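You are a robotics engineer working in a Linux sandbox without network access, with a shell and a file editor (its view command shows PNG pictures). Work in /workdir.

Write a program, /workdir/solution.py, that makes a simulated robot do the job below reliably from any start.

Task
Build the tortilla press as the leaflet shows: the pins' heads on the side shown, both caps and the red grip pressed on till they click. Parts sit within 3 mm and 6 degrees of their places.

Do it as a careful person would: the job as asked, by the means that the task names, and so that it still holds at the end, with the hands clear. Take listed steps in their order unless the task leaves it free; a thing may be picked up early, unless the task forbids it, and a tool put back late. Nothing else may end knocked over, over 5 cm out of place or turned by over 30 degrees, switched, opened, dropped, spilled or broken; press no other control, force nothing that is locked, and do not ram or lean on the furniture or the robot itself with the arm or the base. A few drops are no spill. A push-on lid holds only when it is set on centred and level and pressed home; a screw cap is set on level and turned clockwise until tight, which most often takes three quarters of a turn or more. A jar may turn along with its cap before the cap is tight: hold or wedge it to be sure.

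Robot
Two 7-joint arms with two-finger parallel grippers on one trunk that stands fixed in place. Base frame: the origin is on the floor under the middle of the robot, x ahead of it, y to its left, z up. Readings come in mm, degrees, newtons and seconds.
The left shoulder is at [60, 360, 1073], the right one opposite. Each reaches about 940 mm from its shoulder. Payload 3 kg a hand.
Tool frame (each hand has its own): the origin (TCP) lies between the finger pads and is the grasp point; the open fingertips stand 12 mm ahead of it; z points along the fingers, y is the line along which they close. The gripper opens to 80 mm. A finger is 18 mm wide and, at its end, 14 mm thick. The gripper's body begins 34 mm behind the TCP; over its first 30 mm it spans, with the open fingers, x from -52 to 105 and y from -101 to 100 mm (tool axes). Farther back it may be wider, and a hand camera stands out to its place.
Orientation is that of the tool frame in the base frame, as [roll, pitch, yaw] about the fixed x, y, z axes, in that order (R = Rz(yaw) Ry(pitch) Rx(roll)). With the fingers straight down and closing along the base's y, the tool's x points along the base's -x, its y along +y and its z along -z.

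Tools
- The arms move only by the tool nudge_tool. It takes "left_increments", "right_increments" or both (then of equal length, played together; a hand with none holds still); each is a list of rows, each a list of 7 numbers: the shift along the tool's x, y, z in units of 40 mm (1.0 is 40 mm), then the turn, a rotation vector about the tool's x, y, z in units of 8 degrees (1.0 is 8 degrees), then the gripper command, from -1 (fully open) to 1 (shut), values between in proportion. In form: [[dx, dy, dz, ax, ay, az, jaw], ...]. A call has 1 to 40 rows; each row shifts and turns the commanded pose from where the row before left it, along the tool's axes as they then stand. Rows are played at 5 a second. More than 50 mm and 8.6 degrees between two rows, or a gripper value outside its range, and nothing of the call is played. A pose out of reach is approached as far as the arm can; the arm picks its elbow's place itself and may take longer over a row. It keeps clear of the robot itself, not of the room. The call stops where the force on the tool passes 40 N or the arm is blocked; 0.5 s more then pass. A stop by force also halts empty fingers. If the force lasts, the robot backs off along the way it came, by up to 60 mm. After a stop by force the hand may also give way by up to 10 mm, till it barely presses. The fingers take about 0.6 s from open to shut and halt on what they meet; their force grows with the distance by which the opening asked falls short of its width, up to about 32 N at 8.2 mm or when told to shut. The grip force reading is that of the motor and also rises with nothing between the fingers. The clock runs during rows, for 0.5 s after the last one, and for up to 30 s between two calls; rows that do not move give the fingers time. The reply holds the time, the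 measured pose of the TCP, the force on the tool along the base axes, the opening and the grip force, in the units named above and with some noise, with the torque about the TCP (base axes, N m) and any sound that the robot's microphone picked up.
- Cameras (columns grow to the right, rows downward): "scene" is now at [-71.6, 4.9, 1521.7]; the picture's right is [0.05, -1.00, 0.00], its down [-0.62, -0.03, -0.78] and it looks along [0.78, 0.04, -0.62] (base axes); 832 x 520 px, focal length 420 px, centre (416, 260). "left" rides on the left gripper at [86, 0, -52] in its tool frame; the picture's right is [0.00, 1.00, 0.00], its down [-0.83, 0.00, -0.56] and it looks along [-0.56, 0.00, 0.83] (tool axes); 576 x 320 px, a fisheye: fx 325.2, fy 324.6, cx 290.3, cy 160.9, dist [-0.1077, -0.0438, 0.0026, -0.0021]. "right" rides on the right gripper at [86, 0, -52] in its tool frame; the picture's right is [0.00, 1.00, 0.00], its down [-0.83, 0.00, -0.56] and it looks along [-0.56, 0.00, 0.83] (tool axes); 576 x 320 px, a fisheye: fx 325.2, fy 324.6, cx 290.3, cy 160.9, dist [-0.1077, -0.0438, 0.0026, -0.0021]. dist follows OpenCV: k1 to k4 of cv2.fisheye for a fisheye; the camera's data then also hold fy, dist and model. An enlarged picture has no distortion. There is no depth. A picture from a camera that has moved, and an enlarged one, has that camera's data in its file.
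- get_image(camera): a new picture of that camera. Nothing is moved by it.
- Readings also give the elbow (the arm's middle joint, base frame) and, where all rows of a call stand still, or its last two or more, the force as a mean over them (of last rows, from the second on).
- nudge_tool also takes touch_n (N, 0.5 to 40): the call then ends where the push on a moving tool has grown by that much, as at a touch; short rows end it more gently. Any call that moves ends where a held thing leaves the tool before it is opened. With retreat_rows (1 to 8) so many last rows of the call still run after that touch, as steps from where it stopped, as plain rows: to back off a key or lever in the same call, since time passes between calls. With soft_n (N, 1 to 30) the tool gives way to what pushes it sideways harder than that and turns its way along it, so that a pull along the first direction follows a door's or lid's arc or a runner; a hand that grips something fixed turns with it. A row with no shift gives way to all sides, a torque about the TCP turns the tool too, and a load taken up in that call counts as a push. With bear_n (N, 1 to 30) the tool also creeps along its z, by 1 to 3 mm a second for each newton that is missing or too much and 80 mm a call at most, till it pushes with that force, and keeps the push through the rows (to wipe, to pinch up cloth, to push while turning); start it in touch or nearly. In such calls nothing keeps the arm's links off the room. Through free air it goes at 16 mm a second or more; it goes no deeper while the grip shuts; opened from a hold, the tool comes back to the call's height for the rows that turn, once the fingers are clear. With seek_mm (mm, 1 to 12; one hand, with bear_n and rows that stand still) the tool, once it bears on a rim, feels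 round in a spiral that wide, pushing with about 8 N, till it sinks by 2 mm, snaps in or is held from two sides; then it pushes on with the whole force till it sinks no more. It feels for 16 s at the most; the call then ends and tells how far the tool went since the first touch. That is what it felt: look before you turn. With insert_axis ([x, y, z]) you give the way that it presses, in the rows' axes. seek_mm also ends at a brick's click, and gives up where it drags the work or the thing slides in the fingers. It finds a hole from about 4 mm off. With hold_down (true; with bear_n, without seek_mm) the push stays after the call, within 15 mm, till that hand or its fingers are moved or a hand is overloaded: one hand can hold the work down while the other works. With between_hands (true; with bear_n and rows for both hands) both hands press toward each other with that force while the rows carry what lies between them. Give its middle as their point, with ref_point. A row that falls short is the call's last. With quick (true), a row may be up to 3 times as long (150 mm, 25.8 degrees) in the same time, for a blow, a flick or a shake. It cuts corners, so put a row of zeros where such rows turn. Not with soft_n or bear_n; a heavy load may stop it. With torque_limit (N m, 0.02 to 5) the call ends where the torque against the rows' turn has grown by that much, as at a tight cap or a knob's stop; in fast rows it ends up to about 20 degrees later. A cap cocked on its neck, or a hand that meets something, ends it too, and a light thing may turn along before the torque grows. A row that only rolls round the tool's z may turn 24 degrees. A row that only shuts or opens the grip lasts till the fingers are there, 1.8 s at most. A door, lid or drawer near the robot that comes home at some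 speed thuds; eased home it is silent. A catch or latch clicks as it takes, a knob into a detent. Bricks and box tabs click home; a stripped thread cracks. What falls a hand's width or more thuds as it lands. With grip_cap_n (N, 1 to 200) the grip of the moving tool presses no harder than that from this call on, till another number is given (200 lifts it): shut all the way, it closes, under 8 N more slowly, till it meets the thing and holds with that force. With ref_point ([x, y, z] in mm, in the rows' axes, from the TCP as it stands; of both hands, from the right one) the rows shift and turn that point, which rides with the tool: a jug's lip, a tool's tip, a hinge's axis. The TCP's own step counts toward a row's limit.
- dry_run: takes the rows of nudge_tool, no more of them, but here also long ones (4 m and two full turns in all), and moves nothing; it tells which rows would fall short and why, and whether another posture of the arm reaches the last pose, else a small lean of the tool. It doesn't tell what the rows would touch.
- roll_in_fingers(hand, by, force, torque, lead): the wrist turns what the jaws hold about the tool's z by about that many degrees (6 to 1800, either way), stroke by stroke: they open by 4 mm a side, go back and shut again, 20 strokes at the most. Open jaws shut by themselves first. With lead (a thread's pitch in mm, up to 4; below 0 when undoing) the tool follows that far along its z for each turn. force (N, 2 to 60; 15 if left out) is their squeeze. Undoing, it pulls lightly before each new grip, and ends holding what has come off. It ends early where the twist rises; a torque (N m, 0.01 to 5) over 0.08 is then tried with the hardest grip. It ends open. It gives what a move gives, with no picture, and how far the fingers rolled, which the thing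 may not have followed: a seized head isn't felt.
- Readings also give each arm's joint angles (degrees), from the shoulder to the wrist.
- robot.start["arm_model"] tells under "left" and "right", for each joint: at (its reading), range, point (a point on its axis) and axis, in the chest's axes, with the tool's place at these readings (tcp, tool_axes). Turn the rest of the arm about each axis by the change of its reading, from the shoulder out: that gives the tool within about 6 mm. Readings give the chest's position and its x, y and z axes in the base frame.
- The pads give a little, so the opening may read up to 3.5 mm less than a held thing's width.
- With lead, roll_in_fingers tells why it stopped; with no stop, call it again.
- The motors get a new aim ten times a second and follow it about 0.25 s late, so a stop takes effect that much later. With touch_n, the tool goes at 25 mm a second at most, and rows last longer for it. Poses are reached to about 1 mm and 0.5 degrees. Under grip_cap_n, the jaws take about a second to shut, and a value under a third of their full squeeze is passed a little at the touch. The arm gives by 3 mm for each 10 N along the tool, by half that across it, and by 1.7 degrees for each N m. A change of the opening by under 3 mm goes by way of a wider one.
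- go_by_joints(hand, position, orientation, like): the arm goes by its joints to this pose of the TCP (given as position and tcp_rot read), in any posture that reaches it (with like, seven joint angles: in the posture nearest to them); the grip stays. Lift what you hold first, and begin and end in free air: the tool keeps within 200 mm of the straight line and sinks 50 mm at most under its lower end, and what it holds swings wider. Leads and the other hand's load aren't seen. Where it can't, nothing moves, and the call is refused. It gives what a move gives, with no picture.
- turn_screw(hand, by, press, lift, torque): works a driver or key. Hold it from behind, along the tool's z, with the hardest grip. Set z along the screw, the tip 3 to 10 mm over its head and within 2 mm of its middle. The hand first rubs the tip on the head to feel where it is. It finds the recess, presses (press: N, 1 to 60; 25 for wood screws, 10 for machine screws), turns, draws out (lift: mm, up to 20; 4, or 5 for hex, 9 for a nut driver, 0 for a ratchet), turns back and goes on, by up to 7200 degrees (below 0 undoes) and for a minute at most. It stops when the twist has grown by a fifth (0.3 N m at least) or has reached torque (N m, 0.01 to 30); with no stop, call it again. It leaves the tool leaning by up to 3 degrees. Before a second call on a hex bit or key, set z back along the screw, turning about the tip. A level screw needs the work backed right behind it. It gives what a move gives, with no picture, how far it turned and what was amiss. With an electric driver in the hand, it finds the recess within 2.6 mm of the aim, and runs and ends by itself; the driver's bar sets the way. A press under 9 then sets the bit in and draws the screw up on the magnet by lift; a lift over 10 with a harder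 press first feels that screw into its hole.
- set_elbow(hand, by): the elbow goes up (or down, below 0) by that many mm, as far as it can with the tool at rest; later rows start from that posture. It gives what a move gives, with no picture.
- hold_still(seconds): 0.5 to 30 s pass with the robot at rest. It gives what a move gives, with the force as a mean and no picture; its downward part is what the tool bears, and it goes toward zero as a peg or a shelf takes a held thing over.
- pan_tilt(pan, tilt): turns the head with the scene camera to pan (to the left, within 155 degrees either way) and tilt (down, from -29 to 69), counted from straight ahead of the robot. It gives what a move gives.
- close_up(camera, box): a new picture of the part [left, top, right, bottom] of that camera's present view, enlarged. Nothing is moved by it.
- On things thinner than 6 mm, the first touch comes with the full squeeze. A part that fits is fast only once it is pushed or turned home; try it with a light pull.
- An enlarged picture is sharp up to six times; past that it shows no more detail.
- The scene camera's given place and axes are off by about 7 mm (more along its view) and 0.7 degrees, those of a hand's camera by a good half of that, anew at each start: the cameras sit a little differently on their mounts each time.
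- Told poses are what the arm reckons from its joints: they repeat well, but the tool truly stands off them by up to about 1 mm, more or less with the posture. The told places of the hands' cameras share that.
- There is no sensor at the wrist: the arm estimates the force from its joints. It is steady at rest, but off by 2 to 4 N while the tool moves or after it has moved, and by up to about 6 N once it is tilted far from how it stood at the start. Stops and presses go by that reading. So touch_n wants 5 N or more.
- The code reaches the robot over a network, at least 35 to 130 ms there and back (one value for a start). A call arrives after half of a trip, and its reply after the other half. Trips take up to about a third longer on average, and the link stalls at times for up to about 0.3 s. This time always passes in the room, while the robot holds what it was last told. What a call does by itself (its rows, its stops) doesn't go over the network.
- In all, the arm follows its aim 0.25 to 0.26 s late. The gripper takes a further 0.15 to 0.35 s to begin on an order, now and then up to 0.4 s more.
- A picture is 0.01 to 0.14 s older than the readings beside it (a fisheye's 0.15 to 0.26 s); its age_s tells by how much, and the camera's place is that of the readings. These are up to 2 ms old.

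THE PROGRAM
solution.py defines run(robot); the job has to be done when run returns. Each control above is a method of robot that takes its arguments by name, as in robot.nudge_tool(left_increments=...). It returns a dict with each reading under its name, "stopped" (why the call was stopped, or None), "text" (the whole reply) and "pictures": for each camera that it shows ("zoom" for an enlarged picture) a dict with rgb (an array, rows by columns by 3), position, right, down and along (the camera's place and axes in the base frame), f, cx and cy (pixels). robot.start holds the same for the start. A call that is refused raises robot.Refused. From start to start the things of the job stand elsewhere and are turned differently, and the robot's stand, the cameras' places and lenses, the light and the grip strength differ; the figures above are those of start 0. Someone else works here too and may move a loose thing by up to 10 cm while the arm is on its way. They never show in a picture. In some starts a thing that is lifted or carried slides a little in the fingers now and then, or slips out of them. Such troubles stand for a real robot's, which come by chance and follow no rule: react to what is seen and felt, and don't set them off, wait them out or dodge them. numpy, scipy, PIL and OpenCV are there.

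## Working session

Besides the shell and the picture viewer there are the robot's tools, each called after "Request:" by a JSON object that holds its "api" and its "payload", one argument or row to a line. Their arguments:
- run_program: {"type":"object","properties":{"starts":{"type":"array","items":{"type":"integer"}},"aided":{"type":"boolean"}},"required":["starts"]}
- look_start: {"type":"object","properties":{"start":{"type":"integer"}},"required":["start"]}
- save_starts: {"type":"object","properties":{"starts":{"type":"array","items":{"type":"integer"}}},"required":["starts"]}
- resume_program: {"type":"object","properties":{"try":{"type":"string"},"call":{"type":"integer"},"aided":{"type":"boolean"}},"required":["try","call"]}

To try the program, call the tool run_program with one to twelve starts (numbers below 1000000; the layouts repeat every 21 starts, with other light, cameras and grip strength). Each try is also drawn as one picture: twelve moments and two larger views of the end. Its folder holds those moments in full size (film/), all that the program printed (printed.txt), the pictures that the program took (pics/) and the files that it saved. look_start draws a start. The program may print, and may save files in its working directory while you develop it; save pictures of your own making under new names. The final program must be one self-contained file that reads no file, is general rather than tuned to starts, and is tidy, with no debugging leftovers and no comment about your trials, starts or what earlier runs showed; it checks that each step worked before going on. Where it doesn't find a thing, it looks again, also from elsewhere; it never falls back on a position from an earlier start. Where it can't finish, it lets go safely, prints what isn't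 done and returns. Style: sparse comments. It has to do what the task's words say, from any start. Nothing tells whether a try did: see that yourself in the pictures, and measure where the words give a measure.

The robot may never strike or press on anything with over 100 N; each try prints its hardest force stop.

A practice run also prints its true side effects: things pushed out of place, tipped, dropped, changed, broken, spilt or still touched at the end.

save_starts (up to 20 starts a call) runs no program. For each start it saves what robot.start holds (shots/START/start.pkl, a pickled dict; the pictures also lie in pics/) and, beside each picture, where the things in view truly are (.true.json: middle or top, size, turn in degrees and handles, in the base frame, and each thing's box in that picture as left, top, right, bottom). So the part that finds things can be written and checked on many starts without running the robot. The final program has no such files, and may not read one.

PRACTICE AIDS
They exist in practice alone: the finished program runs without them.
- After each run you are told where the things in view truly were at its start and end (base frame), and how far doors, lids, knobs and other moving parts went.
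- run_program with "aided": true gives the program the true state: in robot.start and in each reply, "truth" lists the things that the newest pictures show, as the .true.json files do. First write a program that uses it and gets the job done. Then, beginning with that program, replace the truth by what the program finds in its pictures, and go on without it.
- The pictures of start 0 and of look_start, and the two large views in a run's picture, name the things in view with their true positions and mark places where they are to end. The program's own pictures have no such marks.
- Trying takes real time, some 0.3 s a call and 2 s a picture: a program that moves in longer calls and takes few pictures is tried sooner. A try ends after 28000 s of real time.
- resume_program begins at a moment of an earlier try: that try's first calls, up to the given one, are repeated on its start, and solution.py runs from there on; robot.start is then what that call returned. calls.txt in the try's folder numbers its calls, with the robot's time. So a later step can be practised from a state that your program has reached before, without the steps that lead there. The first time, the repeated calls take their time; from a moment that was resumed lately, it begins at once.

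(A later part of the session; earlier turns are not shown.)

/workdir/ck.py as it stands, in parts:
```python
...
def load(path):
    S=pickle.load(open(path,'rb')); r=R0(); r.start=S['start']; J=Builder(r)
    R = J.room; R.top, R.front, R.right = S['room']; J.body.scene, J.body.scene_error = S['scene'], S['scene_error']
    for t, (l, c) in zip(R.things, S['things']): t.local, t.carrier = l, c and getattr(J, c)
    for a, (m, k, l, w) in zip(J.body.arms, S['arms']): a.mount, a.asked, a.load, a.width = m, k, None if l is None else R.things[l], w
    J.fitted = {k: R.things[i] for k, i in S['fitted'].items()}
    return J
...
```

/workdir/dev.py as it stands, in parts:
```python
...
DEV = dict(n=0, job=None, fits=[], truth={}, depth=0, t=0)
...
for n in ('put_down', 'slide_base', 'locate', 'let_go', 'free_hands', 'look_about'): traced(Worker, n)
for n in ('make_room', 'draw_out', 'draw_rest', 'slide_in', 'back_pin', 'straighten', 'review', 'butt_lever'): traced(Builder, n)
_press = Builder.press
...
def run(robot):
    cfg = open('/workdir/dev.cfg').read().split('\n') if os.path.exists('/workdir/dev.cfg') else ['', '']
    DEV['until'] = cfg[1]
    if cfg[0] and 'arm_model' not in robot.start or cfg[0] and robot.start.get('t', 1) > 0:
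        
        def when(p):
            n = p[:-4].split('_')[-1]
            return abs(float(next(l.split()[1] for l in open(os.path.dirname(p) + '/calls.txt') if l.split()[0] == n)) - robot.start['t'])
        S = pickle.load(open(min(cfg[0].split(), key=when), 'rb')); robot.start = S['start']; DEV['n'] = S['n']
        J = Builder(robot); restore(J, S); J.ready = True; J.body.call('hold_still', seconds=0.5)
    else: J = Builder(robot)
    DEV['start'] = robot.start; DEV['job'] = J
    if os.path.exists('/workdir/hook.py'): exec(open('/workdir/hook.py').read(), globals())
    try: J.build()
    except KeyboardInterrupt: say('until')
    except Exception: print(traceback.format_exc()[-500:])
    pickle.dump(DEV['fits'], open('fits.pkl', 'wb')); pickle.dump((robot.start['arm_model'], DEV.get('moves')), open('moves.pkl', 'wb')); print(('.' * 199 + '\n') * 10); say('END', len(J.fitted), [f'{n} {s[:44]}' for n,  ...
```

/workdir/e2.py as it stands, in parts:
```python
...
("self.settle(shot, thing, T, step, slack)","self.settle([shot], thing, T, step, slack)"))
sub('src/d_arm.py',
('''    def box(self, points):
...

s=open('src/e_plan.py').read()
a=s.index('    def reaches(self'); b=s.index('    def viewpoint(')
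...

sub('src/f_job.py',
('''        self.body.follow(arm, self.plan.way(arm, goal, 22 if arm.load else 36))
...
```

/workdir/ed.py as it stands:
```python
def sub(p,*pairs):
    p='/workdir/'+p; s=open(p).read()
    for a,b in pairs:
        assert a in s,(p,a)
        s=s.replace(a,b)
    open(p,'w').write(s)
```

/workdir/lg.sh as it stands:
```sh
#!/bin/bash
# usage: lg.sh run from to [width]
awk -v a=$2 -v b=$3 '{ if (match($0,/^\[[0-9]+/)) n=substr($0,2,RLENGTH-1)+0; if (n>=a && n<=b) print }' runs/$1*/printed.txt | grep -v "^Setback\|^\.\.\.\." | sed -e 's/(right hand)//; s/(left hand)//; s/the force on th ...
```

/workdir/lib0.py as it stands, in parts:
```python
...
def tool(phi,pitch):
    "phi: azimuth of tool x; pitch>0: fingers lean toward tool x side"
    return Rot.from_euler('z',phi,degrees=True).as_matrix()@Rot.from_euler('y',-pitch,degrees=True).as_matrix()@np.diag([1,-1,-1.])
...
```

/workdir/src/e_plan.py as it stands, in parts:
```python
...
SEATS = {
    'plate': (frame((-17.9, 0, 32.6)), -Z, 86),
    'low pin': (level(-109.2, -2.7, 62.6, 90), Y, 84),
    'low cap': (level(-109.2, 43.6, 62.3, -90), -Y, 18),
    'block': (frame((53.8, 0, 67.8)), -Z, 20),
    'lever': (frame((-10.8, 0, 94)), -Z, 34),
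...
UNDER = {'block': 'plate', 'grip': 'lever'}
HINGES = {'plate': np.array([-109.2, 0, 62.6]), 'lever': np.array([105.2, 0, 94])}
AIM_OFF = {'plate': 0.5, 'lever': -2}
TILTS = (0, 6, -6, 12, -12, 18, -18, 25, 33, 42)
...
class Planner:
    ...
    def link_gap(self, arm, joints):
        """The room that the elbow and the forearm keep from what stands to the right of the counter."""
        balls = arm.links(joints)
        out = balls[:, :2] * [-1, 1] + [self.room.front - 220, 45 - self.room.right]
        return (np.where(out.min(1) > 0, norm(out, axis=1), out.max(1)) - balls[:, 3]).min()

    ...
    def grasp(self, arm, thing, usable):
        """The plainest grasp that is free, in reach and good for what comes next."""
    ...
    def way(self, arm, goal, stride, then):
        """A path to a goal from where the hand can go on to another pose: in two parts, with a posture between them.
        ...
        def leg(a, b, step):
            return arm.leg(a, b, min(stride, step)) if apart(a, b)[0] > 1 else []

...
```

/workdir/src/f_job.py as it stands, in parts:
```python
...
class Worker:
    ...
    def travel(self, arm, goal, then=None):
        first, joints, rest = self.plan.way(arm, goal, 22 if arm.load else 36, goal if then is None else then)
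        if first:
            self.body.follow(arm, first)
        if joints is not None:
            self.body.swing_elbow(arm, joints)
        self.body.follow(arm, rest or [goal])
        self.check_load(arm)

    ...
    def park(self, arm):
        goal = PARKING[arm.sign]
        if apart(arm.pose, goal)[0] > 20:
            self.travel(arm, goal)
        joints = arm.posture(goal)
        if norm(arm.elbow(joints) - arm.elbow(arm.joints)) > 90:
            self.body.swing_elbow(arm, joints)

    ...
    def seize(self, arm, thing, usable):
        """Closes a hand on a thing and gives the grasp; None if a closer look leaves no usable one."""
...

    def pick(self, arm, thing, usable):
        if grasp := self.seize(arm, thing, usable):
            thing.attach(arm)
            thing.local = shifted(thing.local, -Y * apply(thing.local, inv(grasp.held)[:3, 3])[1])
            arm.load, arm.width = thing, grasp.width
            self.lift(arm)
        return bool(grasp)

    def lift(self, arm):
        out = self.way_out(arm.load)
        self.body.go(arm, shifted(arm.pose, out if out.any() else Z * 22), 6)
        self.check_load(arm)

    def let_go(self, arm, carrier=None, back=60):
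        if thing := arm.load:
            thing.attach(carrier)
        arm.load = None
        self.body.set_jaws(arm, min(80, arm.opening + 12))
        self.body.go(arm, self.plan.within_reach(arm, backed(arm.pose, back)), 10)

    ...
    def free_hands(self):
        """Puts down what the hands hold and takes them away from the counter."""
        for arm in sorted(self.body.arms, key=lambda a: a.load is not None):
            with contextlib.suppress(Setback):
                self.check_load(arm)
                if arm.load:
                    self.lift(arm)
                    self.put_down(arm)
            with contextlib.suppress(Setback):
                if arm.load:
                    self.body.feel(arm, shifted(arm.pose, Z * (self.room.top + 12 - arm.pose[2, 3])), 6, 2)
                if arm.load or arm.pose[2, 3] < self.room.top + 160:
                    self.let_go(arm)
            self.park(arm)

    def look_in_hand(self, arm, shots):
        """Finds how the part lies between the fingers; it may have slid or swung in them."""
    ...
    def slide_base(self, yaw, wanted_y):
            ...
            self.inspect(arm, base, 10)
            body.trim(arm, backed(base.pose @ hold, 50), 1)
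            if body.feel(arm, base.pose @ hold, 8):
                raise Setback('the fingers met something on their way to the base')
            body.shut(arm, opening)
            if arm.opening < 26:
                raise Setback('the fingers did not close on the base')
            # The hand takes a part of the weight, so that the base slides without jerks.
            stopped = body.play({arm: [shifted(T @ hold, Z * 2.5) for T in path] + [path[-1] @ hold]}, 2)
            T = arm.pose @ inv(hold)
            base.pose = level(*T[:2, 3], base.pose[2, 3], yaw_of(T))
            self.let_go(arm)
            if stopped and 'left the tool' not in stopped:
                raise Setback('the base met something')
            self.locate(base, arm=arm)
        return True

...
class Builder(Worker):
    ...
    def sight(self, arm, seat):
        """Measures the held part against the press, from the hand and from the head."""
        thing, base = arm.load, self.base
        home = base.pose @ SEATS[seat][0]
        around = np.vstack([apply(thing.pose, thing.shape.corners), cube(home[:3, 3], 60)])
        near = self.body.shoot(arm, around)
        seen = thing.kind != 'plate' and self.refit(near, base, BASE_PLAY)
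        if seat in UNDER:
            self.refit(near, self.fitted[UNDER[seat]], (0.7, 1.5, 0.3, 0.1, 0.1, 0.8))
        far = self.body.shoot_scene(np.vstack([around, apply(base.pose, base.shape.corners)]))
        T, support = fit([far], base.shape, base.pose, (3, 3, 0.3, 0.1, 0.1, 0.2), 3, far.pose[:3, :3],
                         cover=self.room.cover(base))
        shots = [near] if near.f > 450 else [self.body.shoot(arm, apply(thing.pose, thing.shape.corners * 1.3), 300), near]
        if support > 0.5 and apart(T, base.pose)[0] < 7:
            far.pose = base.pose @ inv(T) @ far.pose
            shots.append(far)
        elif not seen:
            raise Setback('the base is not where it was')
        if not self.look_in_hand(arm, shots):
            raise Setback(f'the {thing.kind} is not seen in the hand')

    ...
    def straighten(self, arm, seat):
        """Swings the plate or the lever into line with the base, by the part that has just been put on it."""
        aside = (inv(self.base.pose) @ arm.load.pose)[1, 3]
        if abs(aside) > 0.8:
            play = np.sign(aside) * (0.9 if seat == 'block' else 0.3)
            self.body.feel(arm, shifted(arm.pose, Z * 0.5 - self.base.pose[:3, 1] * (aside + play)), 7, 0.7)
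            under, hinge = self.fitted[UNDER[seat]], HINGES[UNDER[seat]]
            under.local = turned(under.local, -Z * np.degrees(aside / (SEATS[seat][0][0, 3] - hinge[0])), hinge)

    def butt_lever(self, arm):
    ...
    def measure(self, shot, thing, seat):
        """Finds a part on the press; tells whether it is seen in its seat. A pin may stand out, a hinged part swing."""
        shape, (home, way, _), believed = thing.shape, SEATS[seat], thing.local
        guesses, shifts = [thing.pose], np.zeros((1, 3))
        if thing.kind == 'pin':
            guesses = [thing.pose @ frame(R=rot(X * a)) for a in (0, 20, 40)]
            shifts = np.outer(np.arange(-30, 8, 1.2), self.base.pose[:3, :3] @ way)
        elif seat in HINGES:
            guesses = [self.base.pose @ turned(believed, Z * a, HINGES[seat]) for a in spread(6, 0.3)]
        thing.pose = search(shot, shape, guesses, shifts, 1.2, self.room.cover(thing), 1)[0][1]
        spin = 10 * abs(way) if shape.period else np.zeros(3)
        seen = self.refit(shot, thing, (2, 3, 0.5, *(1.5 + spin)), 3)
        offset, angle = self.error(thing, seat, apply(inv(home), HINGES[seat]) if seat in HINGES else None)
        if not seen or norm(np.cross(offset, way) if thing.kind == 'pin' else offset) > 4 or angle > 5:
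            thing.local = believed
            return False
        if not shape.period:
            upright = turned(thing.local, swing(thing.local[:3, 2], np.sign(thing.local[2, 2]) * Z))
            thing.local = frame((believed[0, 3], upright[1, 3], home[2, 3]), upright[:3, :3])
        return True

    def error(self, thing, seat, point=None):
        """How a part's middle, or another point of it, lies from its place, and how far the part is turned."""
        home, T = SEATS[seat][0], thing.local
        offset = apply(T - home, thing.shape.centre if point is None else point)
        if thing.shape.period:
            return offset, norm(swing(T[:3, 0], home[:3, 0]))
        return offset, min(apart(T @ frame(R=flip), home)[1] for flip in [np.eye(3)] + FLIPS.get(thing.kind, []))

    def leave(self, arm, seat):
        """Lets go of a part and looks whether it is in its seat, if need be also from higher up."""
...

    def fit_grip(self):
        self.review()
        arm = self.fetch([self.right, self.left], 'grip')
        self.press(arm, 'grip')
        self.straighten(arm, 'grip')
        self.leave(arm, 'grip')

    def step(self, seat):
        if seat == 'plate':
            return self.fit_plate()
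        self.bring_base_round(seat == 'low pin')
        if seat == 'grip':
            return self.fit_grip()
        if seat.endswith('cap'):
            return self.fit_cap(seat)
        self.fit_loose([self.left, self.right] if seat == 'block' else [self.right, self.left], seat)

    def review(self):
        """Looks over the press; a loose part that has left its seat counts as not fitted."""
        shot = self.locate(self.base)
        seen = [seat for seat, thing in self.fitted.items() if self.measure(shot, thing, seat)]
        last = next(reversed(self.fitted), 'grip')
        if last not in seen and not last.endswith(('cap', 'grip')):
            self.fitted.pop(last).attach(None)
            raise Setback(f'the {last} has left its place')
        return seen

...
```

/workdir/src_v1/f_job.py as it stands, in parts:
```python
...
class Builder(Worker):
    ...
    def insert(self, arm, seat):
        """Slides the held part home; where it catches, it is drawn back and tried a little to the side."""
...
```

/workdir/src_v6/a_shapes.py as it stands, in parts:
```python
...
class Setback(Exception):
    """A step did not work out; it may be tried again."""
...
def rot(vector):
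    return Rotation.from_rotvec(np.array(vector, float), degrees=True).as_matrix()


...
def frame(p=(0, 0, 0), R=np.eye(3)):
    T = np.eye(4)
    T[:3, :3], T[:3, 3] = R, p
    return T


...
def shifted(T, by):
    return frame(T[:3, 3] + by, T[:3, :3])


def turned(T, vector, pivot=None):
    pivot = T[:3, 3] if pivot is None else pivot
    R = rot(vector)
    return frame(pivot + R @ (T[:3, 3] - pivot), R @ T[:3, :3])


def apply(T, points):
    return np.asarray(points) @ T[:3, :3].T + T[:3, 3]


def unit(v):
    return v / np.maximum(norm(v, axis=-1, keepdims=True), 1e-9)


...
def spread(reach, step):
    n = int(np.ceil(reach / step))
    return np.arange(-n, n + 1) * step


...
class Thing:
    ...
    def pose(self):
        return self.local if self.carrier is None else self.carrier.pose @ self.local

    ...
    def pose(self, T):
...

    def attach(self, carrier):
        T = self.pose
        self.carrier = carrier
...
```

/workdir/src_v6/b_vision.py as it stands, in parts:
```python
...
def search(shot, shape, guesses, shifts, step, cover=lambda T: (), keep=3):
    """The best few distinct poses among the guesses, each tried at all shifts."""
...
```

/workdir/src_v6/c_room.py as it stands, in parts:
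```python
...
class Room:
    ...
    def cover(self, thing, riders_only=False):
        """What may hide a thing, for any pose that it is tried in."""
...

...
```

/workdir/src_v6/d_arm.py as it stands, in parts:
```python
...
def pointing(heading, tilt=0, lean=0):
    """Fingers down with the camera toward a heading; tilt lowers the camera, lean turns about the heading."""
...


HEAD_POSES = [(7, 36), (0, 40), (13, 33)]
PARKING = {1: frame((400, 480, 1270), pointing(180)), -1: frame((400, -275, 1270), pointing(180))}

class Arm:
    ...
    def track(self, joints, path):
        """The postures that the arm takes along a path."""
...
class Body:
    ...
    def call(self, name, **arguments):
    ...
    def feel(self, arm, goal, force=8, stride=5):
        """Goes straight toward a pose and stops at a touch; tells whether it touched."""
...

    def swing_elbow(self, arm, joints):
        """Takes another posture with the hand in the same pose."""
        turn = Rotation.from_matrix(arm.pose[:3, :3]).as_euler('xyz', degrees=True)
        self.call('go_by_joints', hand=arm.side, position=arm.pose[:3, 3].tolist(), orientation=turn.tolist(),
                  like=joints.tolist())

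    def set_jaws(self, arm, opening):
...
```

```bash
cd /workdir; cat > /tmp/e3.py <<'EOF'
import sys; sys.path.insert(0,'/workdir')
from ed import sub
sub('src/d_arm.py',
("PARKING = {1: frame((400, 480, 1270), pointing(180)), -1: frame((400, -275, 1270), pointing(180))}",
 "PARKING = {1: frame((400, 480, 1270), pointing(130)), -1: frame((400, -275, 1270), pointing(230))}"),
('''        """Takes another posture with the hand in the same pose."""
        turn = Rotation.from_matrix(arm.pose[:3, :3]).as_euler('xyz', degrees=True)
        self.call('go_by_joints', hand=arm.side, position=arm.pose[:3, 3].tolist(), orientation=turn.tolist(),
                  like=joints.tolist())
''','''        """Takes another posture with the hand in the same pose; tells whether there was a way."""
        turn = Rotation.from_matrix(arm.pose[:3, :3]).as_euler('xyz', degrees=True)
        with contextlib.suppress(Setback):
            self.call('go_by_joints', hand=arm.side, position=arm.pose[:3, 3].tolist(), orientation=turn.tolist(),
                      like=joints.tolist())
            return True
        return False
'''))
sub('src/f_job.py',
('''        if joints is not None:
            self.body.swing_elbow(arm, joints)
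        self.body.follow''','''        if joints is not None and not self.body.swing_elbow(arm, joints):
            if any(self.plan.link_gap(arm, posture) < 4 for posture in arm.track(arm.joints, rest)):
                raise Setback(f'the {arm.side} elbow has no room')
        self.body.follow'''),
('''                    self.let_go(arm)
            self.park(arm)
''','''                    self.let_go(arm)
            with contextlib.suppress(Setback):
                self.park(arm)
'''),
('''        """Swings the plate or the lever into line with the base, by the part that has just been put on it."""
        aside = (inv(self.base.pose) @ arm.load.pose)[1, 3]
        if abs(aside) > 0.8:
            play = np.sign(aside) * (0.9 if seat == 'block' else 0.3)
            self.body.feel(arm, shifted(arm.pose, Z * 0.5 - self.base.pose[:3, 1] * (aside + play)), 7, 0.7)
            under, hinge = self.fitted[UNDER[seat]], HINGES[UNDER[seat]]
            under.local = turned(under.local, -Z * np.degrees(aside / (SEATS[seat][0][0, 3] - hinge[0])), hinge)
''','''        """Brings the plate or the lever into line with the base, by the held part that is on it."""
        home, under, hinge = SEATS[seat][0], self.fitted[UNDER[seat]], HINGES[UNDER[seat]]
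        ways, play = (X + Y, 1.3) if seat == 'block' else (Y, 0)

        def offset():
            return (inv(self.base.pose) @ arm.load.pose - home)[:3, 3] * ways

        before, height = offset(), arm.pose[2, 3] + 0.6
        for goal in (-unit(before) * play, 0) if norm(before) > 0.7 else ():
            for _ in range(3):
                miss = self.base.pose[:3, :3] @ (goal - offset())
                if norm(miss) < 0.4 or self.body.feel(arm, shifted(arm.pose, miss + Z * (height - arm.pose[2, 3])), 8, 0.7):
                    break
        under.local = turned(under.local, Z * np.degrees((offset() - before)[1] / (home[0, 3] - hinge[0])), hinge)

    def correct(self, seat):
        """Takes hold of the block or the grip again while it is seen to sit too far aside."""
        thing = self.fitted[seat]

        def usable(grasp):
            return abs(grasp.tool[:3, 1] @ self.base.pose[:3, 1]) > 0.9

        for _ in range(2):
            aside = norm(self.error(thing, seat)[0] * (X + Y if seat == 'block' else Y))
            arm = aside > 1.9 and next((a for a in self.body.arms if self.plan.grasp(a, thing, usable)), None)
            if not arm or not self.take(arm, thing, usable):
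                break
            self.straighten(arm, seat)
            self.leave(arm, seat)
'''),
('''    def pick(self, arm, thing, usable):
        if grasp := self.seize(arm, thing, usable):
            thing.attach(arm)
            thing.local = shifted(thing.local, -Y * apply(thing.local, inv(grasp.held)[:3, 3])[1])
            arm.load, arm.width = thing, grasp.width
            self.lift(arm)
        return bool(grasp)
''','''    def pick(self, arm, thing, usable):
        if grasp := self.seize(arm, thing, usable):
            thing.attach(arm)
            thing.local = shifted(thing.local, -Y * apply(thing.local, inv(grasp.held)[:3, 3])[1])
            arm.load, arm.width = thing, grasp.width
            self.lift(arm)
        return bool(grasp)
'''),
)
EOF
grep -n "def leave" -A22 src/f_job.py; ./lg.sh 032_start45 50 80 170 | grep -v "fit \|match\|measure\|error\|LOST\|    " | head -30
```

```text
479:    def leave(self, arm, seat):
480-        """Lets go of a part and looks whether it is in its seat, if need be also from higher up."""
481-        thing, clicks = arm.load, self.body.clicks
482-        self.let_go(arm, self.base, 130 if thing.shape.radius > 100 else 70)
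483-        for look in range(2):
484-            if look:
485-                self.locate(self.base, arm=arm)
486-            pose, corners = thing.pose, thing.shape.corners
487-            shot = self.body.shoot(arm, apply(pose, corners * 1.2 + np.sign(corners) * 25))
488-            self.refit(shot, self.base, BASE_PLAY)
489-            thing.pose = pose
490-            if self.measure(shot, thing, seat) and self.body.clicks == clicks:
491-                self.fitted[seat] = thing
492-                return
493-        thing.attach(None)
494-        raise Setback(f'the {seat} is not in its place')
495-
496-    def bring_base_round(self, first):
497-        """The base is to stand in reach, with its low posts toward the robot and room for a hand beside the lever."""
498-        room, (x, y), yaw = self.room, self.base.pose[:2, 3], yaw_of(self.base.pose)
499-        if first or abs(x - room.front - BERTH) > 30 or abs(yaw) > 14 or not -140 < y < 215:
500-            beside = [t.pose[1, 3] + 192 for t in room.known() if t.kind in ('lever', 'grip') and t.carrier is None]
501-            if not self.slide_base(0, min(max([0, *beside]), 175)) and abs(yaw_of(self.base.pose)) > 25:
[50 103s] -> [797.5 83.4 915.6] 2.3 err [0.6 0.2 1.8] yaw 0 tilt 0
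[52 108s] nudge 13 t8 l [688.6 78.1 979.2] F[ 2.7 1.6 -0.6] w79.9 
[55 113s] nudge 36 l [672.9 83.5 980. ] F[-4.5 2.6 0.4] w66.0 stopped in row 5 : the force on the tool passed its limit a
[55 113s] let_go left
[57 118s] SETBACK the base met something
[57 118s] free_hands
[57 118s] let_go left
[60 126s] overview
[64 126s] top 915.5 front 502.0 right -406.0
[64 126s] leaflet [754.1 454.5 916.3] 2 
[64 126s] base [782. 86. 915.6] 2 err [-0.1 -1. 1.8] yaw -0 tilt 0
[64 126s] plate [763.4 85.9 948.2] 2 err [-0.6 0.9 0.2] yaw -0 tilt 0
[64 126s] block [631.7 540. 930.5] 178 err [-2.3 0. 0.5] yaw 0 tilt 0
[64 126s] lever [725.8 -62.2 926.5] -9 err [-0.2 -0.2 0.5] yaw -0 tilt 90
[64 126s] grip [ 751.6 -163.4 929.4] -5 err [ 0.6 -0.4 0.4] yaw -0 tilt 90
[64 126s] rest [ 861. -243.4 915.5] 114 
[64 126s] cap [ 608.7 -130.5 925. ] -86 err [-0.3 -0.5 1. ] yaw -0 tilt 90
[64 126s] cap [ 623.4 -310.4 925. ] -115 err [ 0.4 -1.4 1. ] yaw 1 tilt 90
[64 126s] pin [ 888.1 -232.4 930.3] 114 err [ 4.3 -1.7 0.3] yaw 0 tilt 90
[64 126s] pin [ 836.8 -255.1 930.1] 114 err [ 3.9 -2.4 0. ] yaw 0 tilt 90
[64 126s] review
[64 126s] locate base
[65 132s] inspect left base 25 0.7
[68 132s] -> [782.4 87. 915.6] 1.9 err [ 0.2 -0. 1.8] yaw -0 tilt 0
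[68 132s] STEP low pin cpu 18
[68 132s] slide_base 0 129.83761179948056
[69 136s] inspect left base 10
[71 136s] -> [782.8 87.7 916.1] 2.1 err [0.5 0.5 2.3] yaw 0 tilt 0
[73 142s] nudge 13 t8 l [673.1 84.1 979.5] F[0.9 0.6 1.2] w78.0 
[76 148s] nudge 33 l [647.3 93.1 980. ] F[-7.6 6. 1.8] w66.0 stopped in row 8 : the force on the tool passed its limit a
```

```bash
cd /workdir; cat >> /tmp/e3.py <<'EOF'
sub('src/f_job.py',
('''    def pick(self, arm, thing, usable):
        if grasp := self.seize(arm, thing, usable):
            thing.attach(arm)
            thing.local = shifted(thing.local, -Y * apply(thing.local, inv(grasp.held)[:3, 3])[1])
            arm.load, arm.width = thing, grasp.width
            self.lift(arm)
        return bool(grasp)
''','''    def take(self, arm, thing, usable):
        if grasp := self.seize(arm, thing, usable):
            thing.attach(arm)
            thing.local = shifted(thing.local, -Y * apply(thing.local, inv(grasp.held)[:3, 3])[1])
            arm.load, arm.width = thing, grasp.width
        return bool(grasp)

    def pick(self, arm, thing, usable):
        if taken := self.take(arm, thing, usable):
            self.lift(arm)
        return taken
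'''),
('''        """Lets go of a part and looks whether it is in its seat, if need be also from higher up."""
        thing, clicks = arm.load, self.body.clicks
        self.let_go(arm, self.base, 130 if thing.shape.radius > 100 else 70)
''','''        """Lets go of a part and looks whether it is in its seat, if need be also from higher up."""
        thing, clicks = arm.load, self.body.clicks
        self.let_go(arm, self.base, 130 if thing.shape.radius > 100 else 70)
'''),
('''            if self.measure(shot, thing, seat) and self.body.clicks == clicks:
                self.fitted[seat] = thing
                return
        thing.attach(None)
        raise Setback(f'the {seat} is not in its place')
''','''            if seen := self.measure(shot, thing, seat):
                break
        if self.body.clicks < clicks or not (seen or seat in PRESSED):
            self.fitted.pop(seat, None)
            thing.attach(None)
            raise Setback(f'the {seat} is not in its place')
        self.fitted[seat] = thing
'''),
('''        guesses, shifts = [thing.pose], np.zeros((1, 3))
        if thing.kind == 'pin':
            guesses = [thing.pose @ frame(R=rot(X * a)) for a in (0, 20, 40)]
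            shifts = np.outer(np.arange(-30, 8, 1.2), self.base.pose[:3, :3] @ way)
        elif seat in HINGES:
            guesses = [self.base.pose @ turned(believed, Z * a, HINGES[seat]) for a in spread(6, 0.3)]
        thing.pose = search(shot, shape, guesses, shifts, 1.2, self.room.cover(thing), 1)[0][1]
''','''        guesses, shifts = [believed, frame(home[:3, 3], believed[:3, :3])], np.zeros((1, 3))
        if shape.period:
            guesses = [T @ frame(R=rot(X * shape.period * k / 3)) for T in guesses for k in range(3)]
            shifts = np.outer(np.arange(-30 if thing.kind == 'pin' else -6, 7, 1.2), self.base.pose[:3, :3] @ way)
        elif seat in HINGES:
            guesses = [turned(believed, Z * a, HINGES[seat]) for a in spread(6, 0.3)]
        thing.pose = search(shot, shape, [self.base.pose @ T for T in guesses], shifts, 1.2, self.room.cover(thing), 1)[0][1]
'''),
('''        self.leave(arm, seat)

    def back_pin''','''        self.leave(arm, seat)
        if seat == 'block':
            self.correct(seat)

    def back_pin'''),
("        if last not in seen and not last.endswith(('cap', 'grip')):", "        if last not in seen and last not in PRESSED:"),
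('''        self.leave(arm, 'grip')
''','''        self.leave(arm, 'grip')
        self.correct('grip')
'''),
)
sub('src/e_plan.py',("AIM_OFF = {'plate': 0.5, 'lever': -2}", "PRESSED = ('low cap', 'high cap', 'grip')\nAIM_OFF = {'lever': -2}"))
EOF
python3 /tmp/e3.py; sed -i "s/'review', 'butt_lever')/'review', 'butt_lever', 'correct')/" dev.py; python3 build.py dev.py
printf "/workdir/runs/032_start45/$(ls runs/032_start45 | grep ck_low_pin | sort -t_ -k4 -n | head -1)\n\n" > dev.cfg; cat dev.cfg; cat > hook.py <<'EOF'
def _exp():
    b = J.body; arm = J.left; arm.asked = 0; T0 = arm.pose; res = []
    for lift, step in ((2.5, 5), (0, 5), (4.5, 5), (2.5, 2.5), (7, 5), (2.5, 8)):
        n = 0
        for k in range(4):
            for goal in (shifted(T0, [-110, 30, 0]), T0):
                for tries in range(6):
                    a = frame([*arm.pose[:2, 3], T0[2, 3]], T0[:3, :3])
                    st = b.play({arm: [shifted(T, Z * lift) for T in arm.leg(a, goal, step)] + [goal]}, 1)
                    if not st: break
                    n += 1 if goal is not T0 else 100
        res.append((lift, step, n, round(arm.opening, 1)))
    DEV['sb'] = [(r, '') for r in res]
J.build = _exp
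EOF
sed -i "s/exec(open('\/workdir\/hook.py').read(), globals())/globals()['J'] = J; exec(open('\/workdir\/hook.py').read(), globals())/" dev.py; python3 build.py dev.py; grep -n "^5[2-5] " runs/032_start45/calls.txt
```

```text
/workdir/runs/032_start45/ck_low_pin_47.pkl

52:52 108.4 s nudge_tool
53:53 110.5 s nudge_tool
54:54 111.7 s nudge_tool
55:55 113.2 s nudge_tool
```

Request:
{"api": "resume_program", "payload": {
  "try": "032_start45",
  "call": 54,
  "aided": true
}}

```text
start 45: the program ran to its end; ended at 433 s after 64 calls; force stops 7, the hardest at 40 N; side effects: press base is still touched; picture: runs/033_start45/film.png
truly, at the start (base frame, mm): press base middle [797.0, 83.0, 970.0], turned 2.0 degrees; top plate middle [619.0, 351.0, 940.0], turned 76.0 degrees; pressure block middle [634.0, 540.0, 930.0], turned 178.0 degrees; press lever middle [726.0, -62.0, 926.0], turned 171.0 degrees; pivot pin middle [833.0, -253.0, 930.0], turned 114.0 degrees; pivot pin middle [884.0, -231.0, 930.0], turned 114.0 degrees; lever grip middle [751.0, -163.0, 929.0], turned 175.0 degrees; pin cap middle [609.0, -130.0, 924.0], turned 4.0 degrees; pin cap middle [623.0, -309.0, 924.0], turned -26.0 degrees; pin rest middle [864.0, -254.0, 923.0], turned -66.0 degrees
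truly, at the end (base frame, mm): press base middle [802.0, 83.0, 970.0], turned 2.0 degrees; top plate middle [784.0, 78.0, 973.0], turned 0.0 degrees; pressure block middle [634.0, 540.0, 930.0], turned 178.0 degrees; press lever middle [726.0, -62.0, 926.0], turned 171.0 degrees; pivot pin middle [833.0, -253.0, 930.0], turned 114.0 degrees; pivot pin middle [884.0, -231.0, 930.0], turned 114.0 degrees; lever grip middle [751.0, -163.0, 929.0], turned 175.0 degrees; pin cap middle [609.0, -130.0, 924.0], turned 4.0 degrees; pin cap middle [623.0, -309.0, 924.0], turned -26.0 degrees; wrap drawer middle [685.0, -74.0, 756.0], slid to 0.0 (shut 0.0, open 357.0); pin rest middle [864.0, -254.0, 923.0], turned -66.0 degrees; tortilla press leaflet middle [846.0, 453.0, 1048.0], turned -90.0 degrees
truly, parts that move: wrap drawer slides from 0 (shut) to 357 (open) mm: 0 at the start, 0 to 0 on the way, 0 at the end; baking tool drawer slides from 0 (shut) to 357 (open) mm: 0 at the start, 0 to 0 on the way, 0 at the end
2  80.9 978. ] F[-14.7   5.5  11.4] w66.0 
[106 412s]   nudge 18  l [586.  106.2 977.7] F[12.7 -2.6  2.8] w66.0 
[107 416s]   nudge 18  l [679.9  80.7 976.8] F[-14.6   7.3   8.6] w66.0 
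[110 429s]   nudge 18  l [581.6 108.7 977.4] F[ 5.8  0.  -6.6] w66.0 
[111 433s]   nudge 18  l [684.2  78.  977.6] F[-7.   4.7 -4.8] w66.0 
.......................................................................................................................................................................................................
.......................................................................................................................................................................................................
.......................................................................................................................................................................................................
.......................................................................................................................................................................................................
.......................................................................................................................................................................................................
.......................................................................................................................................................................................................
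.......................................................................................................................................................................................................
.......................................................................................................................................................................................................
.......................................................................................................................................................................................................
.......................................................................................................................................................................................................

[111 433s] END 1 ['(2.5, 5, 502, 66.0) ', '(0, 5, 0, 66.0) ', '(4.5, 5, 0, 66.1) ', '(2.5, 2.5, 0, 66.1) ', '(7, 5, 0, 66.1) ', '(2.5, 8, 0, 66.0) '] KeyError('base') cpu 1
```

```bash
cd /workdir; grep nudge runs/033_start45/printed.txt | head -24 | cut -c1-110; ./lg.sh 032_start45 52 55
```

```text
[49 115s]   nudge 27  l [666.5  84.5 979.9] F[-2.  -0.1  1.3] w66.0 stopped in row 7 (left hand): the force on
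[50 119s]   nudge 23  l [599.9 104.1 979.8] F[-3.3  4.   0.9] w66.0 stopped in row 18 (left hand): the force o
[52 123s]   nudge 27  l [589.8 104.8 979.8] F[0.6 1.4 1.5] w66.0 stopped in row 5 (left hand): the force on th
[53 124s]   nudge 25  l [596.5 103.6 980. ] F[ 0.1  0.4 -1.4] w66.0 stopped in row 4 (left hand): the force on
[54 128s]   nudge 24  l [640.6  90.7 979.9] F[ 1.  -0.4  0. ] w66.0 stopped in row 13 (left hand): the force o
[55 131s]   nudge 14  l [685.7  78.4 980.3] F[ 0.6  1.4 -0.5] w66.0 stopped in row 13 (left hand): the force o
[57 138s]   nudge 27  l [582.9 107.2 980.6] F[ 8.5  0.7 -0.5] w66.0 
[58 141s]   nudge 26  l [618.9  97.9 979.9] F[1.8 1.1 2.9] w66.0 stopped in row 11 (left hand): the force on t
[59 146s]   nudge 19  l [684.1  77.5 979.8] F[-12.9   4.6   6.3] w66.0 
[60 152s]   nudge 27  l [585.3 108.9 980.1] F[10.5 -1.6  2.4] w66.0 
[61 158s]   nudge 26  l [682.6  79.6 978.8] F[-12.7   7.4   8.2] w66.0 
[62 163s]   nudge 26  l [585.6 107.4 978.9] F[ 9.9 -0.1  0.2] w66.0 
[63 169s]   nudge 26  l [682.1  79.1 977.2] F[-14.    5.4   6.7] w66.0 
[64 175s]   nudge 26  l [583.9 110.3 977.1] F[ 7.6  1.1 -4.5] w66.0 
[65 181s]   nudge 26  l [683.9  77.5 976.4] F[-7.5  5.2 -1.6] w66.0 
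[66 187s]   nudge 26  l [581.9 108.  978.5] F[ 4.4  0.2 -9.2] w66.0 
[67 193s]   nudge 27  l [684.9  79.2 978.9] F[-5.7  2.1 -7.7] w66.0 
[68 199s]   nudge 27  l [582.  107.9 982.5] F[ 6.   0.  -9.7] w66.0 
[69 205s]   nudge 27  l [684.5  78.6 978.9] F[-6.5  3.  -6.9] w66.0 
[70 211s]   nudge 27  l [581.7 108.2 980.2] F[  5.9  -1.6 -10.3] w66.0 
[71 217s]   nudge 27  l [684.4  79.2 978.2] F[-6.3  4.4 -6.6] w66.0 
[72 223s]   nudge 26  l [581.2 108.8 980.1] F[ 4.3 -0.1 -8.3] w66.0 
[73 229s]   nudge 27  l [687.3  80.1 978.9] F[-7.1  3.5 -4.9] w66.0 
[74 235s]   nudge 27  l [582.  109.2 979.2] F[ 5.6 -0.2 -6.4] w66.0 
[52 108s] nudge 13 t8 l [688.6 78.1 979.2] F[ 2.7 1.6 -0.6] w79.9 
[55 113s] nudge 36 l [672.9 83.5 980. ] F[-4.5 2.6 0.4] w66.0 stopped in row 5 : the force on the tool passed its limit a
[55 113s] let_go left
```

```bash
cd /workdir; rm hook.py; printf "\n\n" > dev.cfg; python3 - <<'EOF'
from ed import sub
sub('src/f_job.py',("shifted(T @ hold, Z * 2.5) for T in path]","shifted(T @ hold, Z * (2.5 if opening else 5)) for T in path]"),
("    def fit_grip(self):\n        self.review()\n","    def fit_grip(self):\n"),
("        if seat == 'grip':\n            return self.fit_grip()","        if seat in UNDER:\n            self.review()\n        if seat == 'grip':\n            return self.fit_grip()"))
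EOF
./lg.sh 032_start45 128 160 150 | grep -v "match\|fit \|DRIFT" | head -24; echo; ./lg.sh 032_start69 85 101 150 | grep -v "match\|DRIFT" | tail -14; echo; ./lg.sh 032_start55 425 441 150 | grep -v "match\|DRIFT" | tail -12
```

```text
[129 242s] in base [-85.2 -0. 2.3] r[-34.2 -3.5 0.4] err [ 1.6 2. -0. ] yaw -18 tilt 81 | base err [-0.4 0. 2.1] yaw 0 tilt 0
[131 245s] sight right low pin
[134 245s] in base [-87.9 -3.3 -5.5] r[-34. 2.9 -0.6] err [ 5.9 -3. -5.7] yaw -15 tilt 85 | base err [-0.4 -0.1 2.1] yaw 0 tilt 0
[135 248s] sight right low pin
[138 248s] in base [-84. 1. 1.] r[-33.9 -1.2 0.4] err [ 4.7 -1.8 -4.2] yaw -18 tilt 82 | base err [-0.2 -0. 2.2] yaw 0 tilt 0
[140 252s] nudge 40 t8 r [535.1 9.4 982.2] F[ 1.4 -0.6 -0.7] w20.6 stopped in row 9 : TOUCHc
[142 255s] sight right low pin
[145 255s] in base [-92.2 -1.3 0.2] r[-34.4 -1.6 0.3] err [ 4.5 -3.4 -5. ] yaw -18 tilt 82 | base err [-0.8 -2.3 1.9] yaw 1 tilt 0
[148 259s] sight right low pin
[151 259s] in base [-83.8 0.4 0.1] r[-34.6 0.1 -0.1] err [ 4.7 -3.4 -4.9] yaw -16 tilt 83 | base err [-0.7 -1.9 2.2] yaw 1 tilt 0
[152 263s] nudge 40 t8 r [532.5 10.7 983. ] F[ 0.5 -0.4 -0.3] w20.6 stopped in row 9 : TOUCHc
[154 265s] sight right low pin
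[157 265s] in base [-93.3 -0.6 0.4] r[-34.4 -0.9 0.5] err [ 4.3 -3.2 -4.6] yaw -16 tilt 83 | base err [-0.7 -1.6 2.1] yaw 1 tilt 0
[160 269s] sight right low pin

[90 148s] fit best_fit plate [90, 88, 89] 0.75 moved [0.9 0.1 0.1] [-0. 1.3 -0. ]
[90 148s] fit best_fit plate [90, 88, 89] 0.76 moved [-0.1 0.1 0. ] [-0. -0.2 -0. ]
[90 148s] fit best_fit plate [90, 88, 89] 0.35 moved [-1.4 0.1 -1.5] [ 0. -1.3 0.1]
[90 148s] in base [-0.2 -0.2 94.2] r[-0.3 0.9 0.2] err [ 0.5 -0. 0.5] yaw -1 tilt 1 | base err [-0.3 1.4 1. ] yaw 0 tilt 0
[95 162s] nudge 40 t8 l [ 759.6 -74.1 1012. ] F[-1.5 -1. -5.4] w32.0 
[96 164s] nudge 21 t8 l [ 758. -75. 1004.6] F[-2.8 0.7 -7.1] w32.0 stopped in row 7 : TOUCHch
[98 169s] sight left plate
[100 169s] fit sight base [100] 0.82 moved [0.1 0.2 0. ] [ 0. 0. -0.]
[101 169s] fit best_fit plate [101, 99, 100] 0.74 moved [ 2.3 -0. 0.5] [-0. 4. 0.]
[101 169s] fit best_fit plate [101, 99, 100] 0.74 moved [0.4 0. 1.8] [-0. 1. 0.]
[101 169s] fit best_fit plate [101, 99, 100] 0.33 moved [-1.4 -0.3 -0.3] [-0. -1.2 0.3]
[101 169s] in base [-1.3 0.4 94.7] r[-0.3 3.5 0.1] err [0.4 0.4 1. ] yaw 0 tilt 3 | base err [-0.3 1.4 1. ] yaw 0 tilt 0
[101 169s] SETBACK the plate is held badly
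[101 169s] free_hands

[441 888s] fit best_fit cap [441, 439, 440] 0.70 moved [ 3.4 0.1 -2.2] [0.3 1.8 0.1]
[441 888s] fit best_fit cap [441, 439, 440] 0.69 moved [ 0. 0.3 -0.1] [-0.7 1.5 0.1]
[441 888s] fit best_fit cap [441, 439, 440] 0.57 moved [ 1.5 0. -0.9] [-1. -1.7 -0.1]
[441 888s] fit best_fit cap [441, 439, 440] 0.80 moved [-0.4 -0.1 -0. ] [-0. 1.7 0.2]
[441 888s] fit best_fit cap [441, 439, 440] 0.71 moved [ 0. -0.2 0. ] [1. 2.1 0.1]
[441 888s] fit best_fit cap [441, 439, 440] 0.78 moved [-0. -0.1 -0.2] [-0. -0.9 -0.1]
[441 888s] fit best_fit cap [441, 439, 440] 0.66 moved [-0.2 -0.2 -0.8] [ 1.5 1.7 -0. ]
[441 888s] fit best_fit cap [441, 439, 440] 0.71 moved [ 0. 0. -0.3] [ 0.6 -2.5 0.6]
[441 888s] in base [-26.2 -0.5 1.6] r[16. 3.4 0.3] err [0.2 3.4 1.7] yaw -0 tilt 91 | base err [-0.6 4.2 1.9] yaw -0 tilt 0
[441 888s] SETBACK the cap is held badly
[441 888s] free_hands
[441 888s] let_go right
```

```bash
cd /workdir; ./lg.sh 032_start45 118 138 150 | grep "best_fit\|in base\|holds" | cut -c1-130 | tail -32; python3 vf.py 032_start45 129 134 132 133
```

```text
[123 237s] fit best_fit pin [123, 121, 122] 0.72 moved [ 0.8 0.1 -1.7] [0.3 0.9 0.3]
[123 237s] fit best_fit pin [123, 121, 122] 0.71 moved [-0.1 -0.1 2.3] [ 0.5 -2.7 0.2]
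[123 237s] fit best_fit pin [123, 121, 122] 0.70 moved [-0.3 0.2 -2.6] [-1. 2.2 0.3]
[123 237s] fit best_fit pin [123, 121, 122] 0.72 moved [-1.3 -0.6 1.2] [ 0.7 1.8 -0.7]
[123 237s] in base [-89.8 -7.1 -11.8] r[-24.4 17.6 -4.6] err [ 2.8 1.2 -2.9] yaw 9 tilt 97 | base err [-0.3 -0. 2.4] yaw 0 tilt 0
[129 242s] fit best_fit pin [129, 127, 128] 0.52 moved [ 0.1 0.3 -0.9] [-0.6 -0.7 -0.1]
[129 242s] fit best_fit pin [129, 127, 128] 0.52 moved [ 0.1 0.3 -0.9] [-0.6 -0.7 -0.1]
[129 242s] fit best_fit pin [129, 127, 128] 0.58 moved [ 1. 0.2 -2.2] [-0. 0.9 -0.2]
[129 242s] fit best_fit pin [129, 127, 128] 0.56 moved [0.2 0.1 0.2] [-0.1 -0.8 -0.2]
[129 242s] fit best_fit pin [129, 127, 128] 0.57 moved [ 0. 0.2 -1.4] [-0.6 0.1 -0.2]
[129 242s] fit best_fit pin [129, 127, 128] 0.64 moved [-0.6 0.2 1.3] [-0.5 0.5 0.5]
[129 242s] fit best_fit pin [129, 127, 128] 0.60 moved [-1. 0.2 -1.2] [-0.9 2. 0.3]
[129 242s] fit best_fit pin [129, 127, 128] 0.62 moved [-0.6 0.1 3.5] [-0.4 -1.5 0.4]
[129 242s] in base [-85.2 -0. 2.3] r[-34.2 -3.5 0.4] err [ 1.6 2. -0. ] yaw -18 tilt 81 | base err [-0.4 0. 2.1] yaw 0 tilt 0
[134 245s] fit best_fit pin [134, 132, 133] 0.58 moved [-1. -0.3 0.6] [1.8 1.4 0.2]
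[134 245s] fit best_fit pin [134, 132, 133] 0.70 moved [-0.2 -0.1 1.1] [-0.1 0.8 -0.1]
[134 245s] fit best_fit pin [134, 132, 133] 0.60 moved [ 0.2 -0. -0.3] [ 0.6 0.5 -0.3]
[134 245s] fit best_fit pin [134, 132, 133] 0.69 moved [-0.1 -0. -0.1] [-0. 0.3 -0. ]
[134 245s] fit best_fit pin [134, 132, 133] 0.67 moved [-0.3 0.1 -1.4] [-0.3 2.5 0.1]
[134 245s] fit best_fit pin [134, 132, 133] 0.68 moved [-0.5 -0.2 1.1] [-0.2 -1.6 -0.2]
[134 245s] fit best_fit pin [134, 132, 133] 0.65 moved [-0.3 0.6 0.1] [-0.9 0.5 0.6]
[134 245s] fit best_fit pin [134, 132, 133] 0.64 moved [ 0.5 -0.1 0.1] [ 0.4 -0.9 -0. ]
[134 245s] in base [-87.9 -3.3 -5.5] r[-34. 2.9 -0.6] err [ 5.9 -3. -5.7] yaw -15 tilt 85 | base err [-0.4 -0.1 2.1] yaw 0 tilt 0
[138 248s] fit best_fit pin [138, 136, 137] 0.63 moved [ 0.2 -0.1 -1.1] [ 0.1 1. -0.2]
[138 248s] fit best_fit pin [138, 136, 137] 0.59 moved [ 1.5 -0.2 0.3] [ 0.6 -1. -0. ]
[138 248s] fit best_fit pin [138, 136, 137] 0.58 moved [ 1.6 0.1 -3.3] [-0.6 2. -0.4]
[138 248s] fit best_fit pin [138, 136, 137] 0.63 moved [ 0.4 -0. -0.5] [ 0.1 0.2 -0.1]
[138 248s] fit best_fit pin [138, 136, 137] 0.65 moved [-0.3 0.1 -0.9] [-0.5 2. 0.2]
[138 248s] fit best_fit pin [138, 136, 137] 0.63 moved [ 0.9 -0. -0.7] [1.3 0.6 0.2]
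[138 248s] fit best_fit pin [138, 136, 137] 0.61 moved [ 0.2 0.4 -1.5] [-0.8 2.5 0.5]
[138 248s] fit best_fit pin [138, 136, 137] 0.64 moved [0.3 0. 1.6] [ 0.9 -2.4 0.1]
[138 248s] in base [-84. 1. 1.] r[-33.9 -1.2 0.4] err [ 4.7 -1.8 -4.2] yaw -18 tilt 82 | base err [-0.2 -0. 2.2] yaw 0 tilt 0
```

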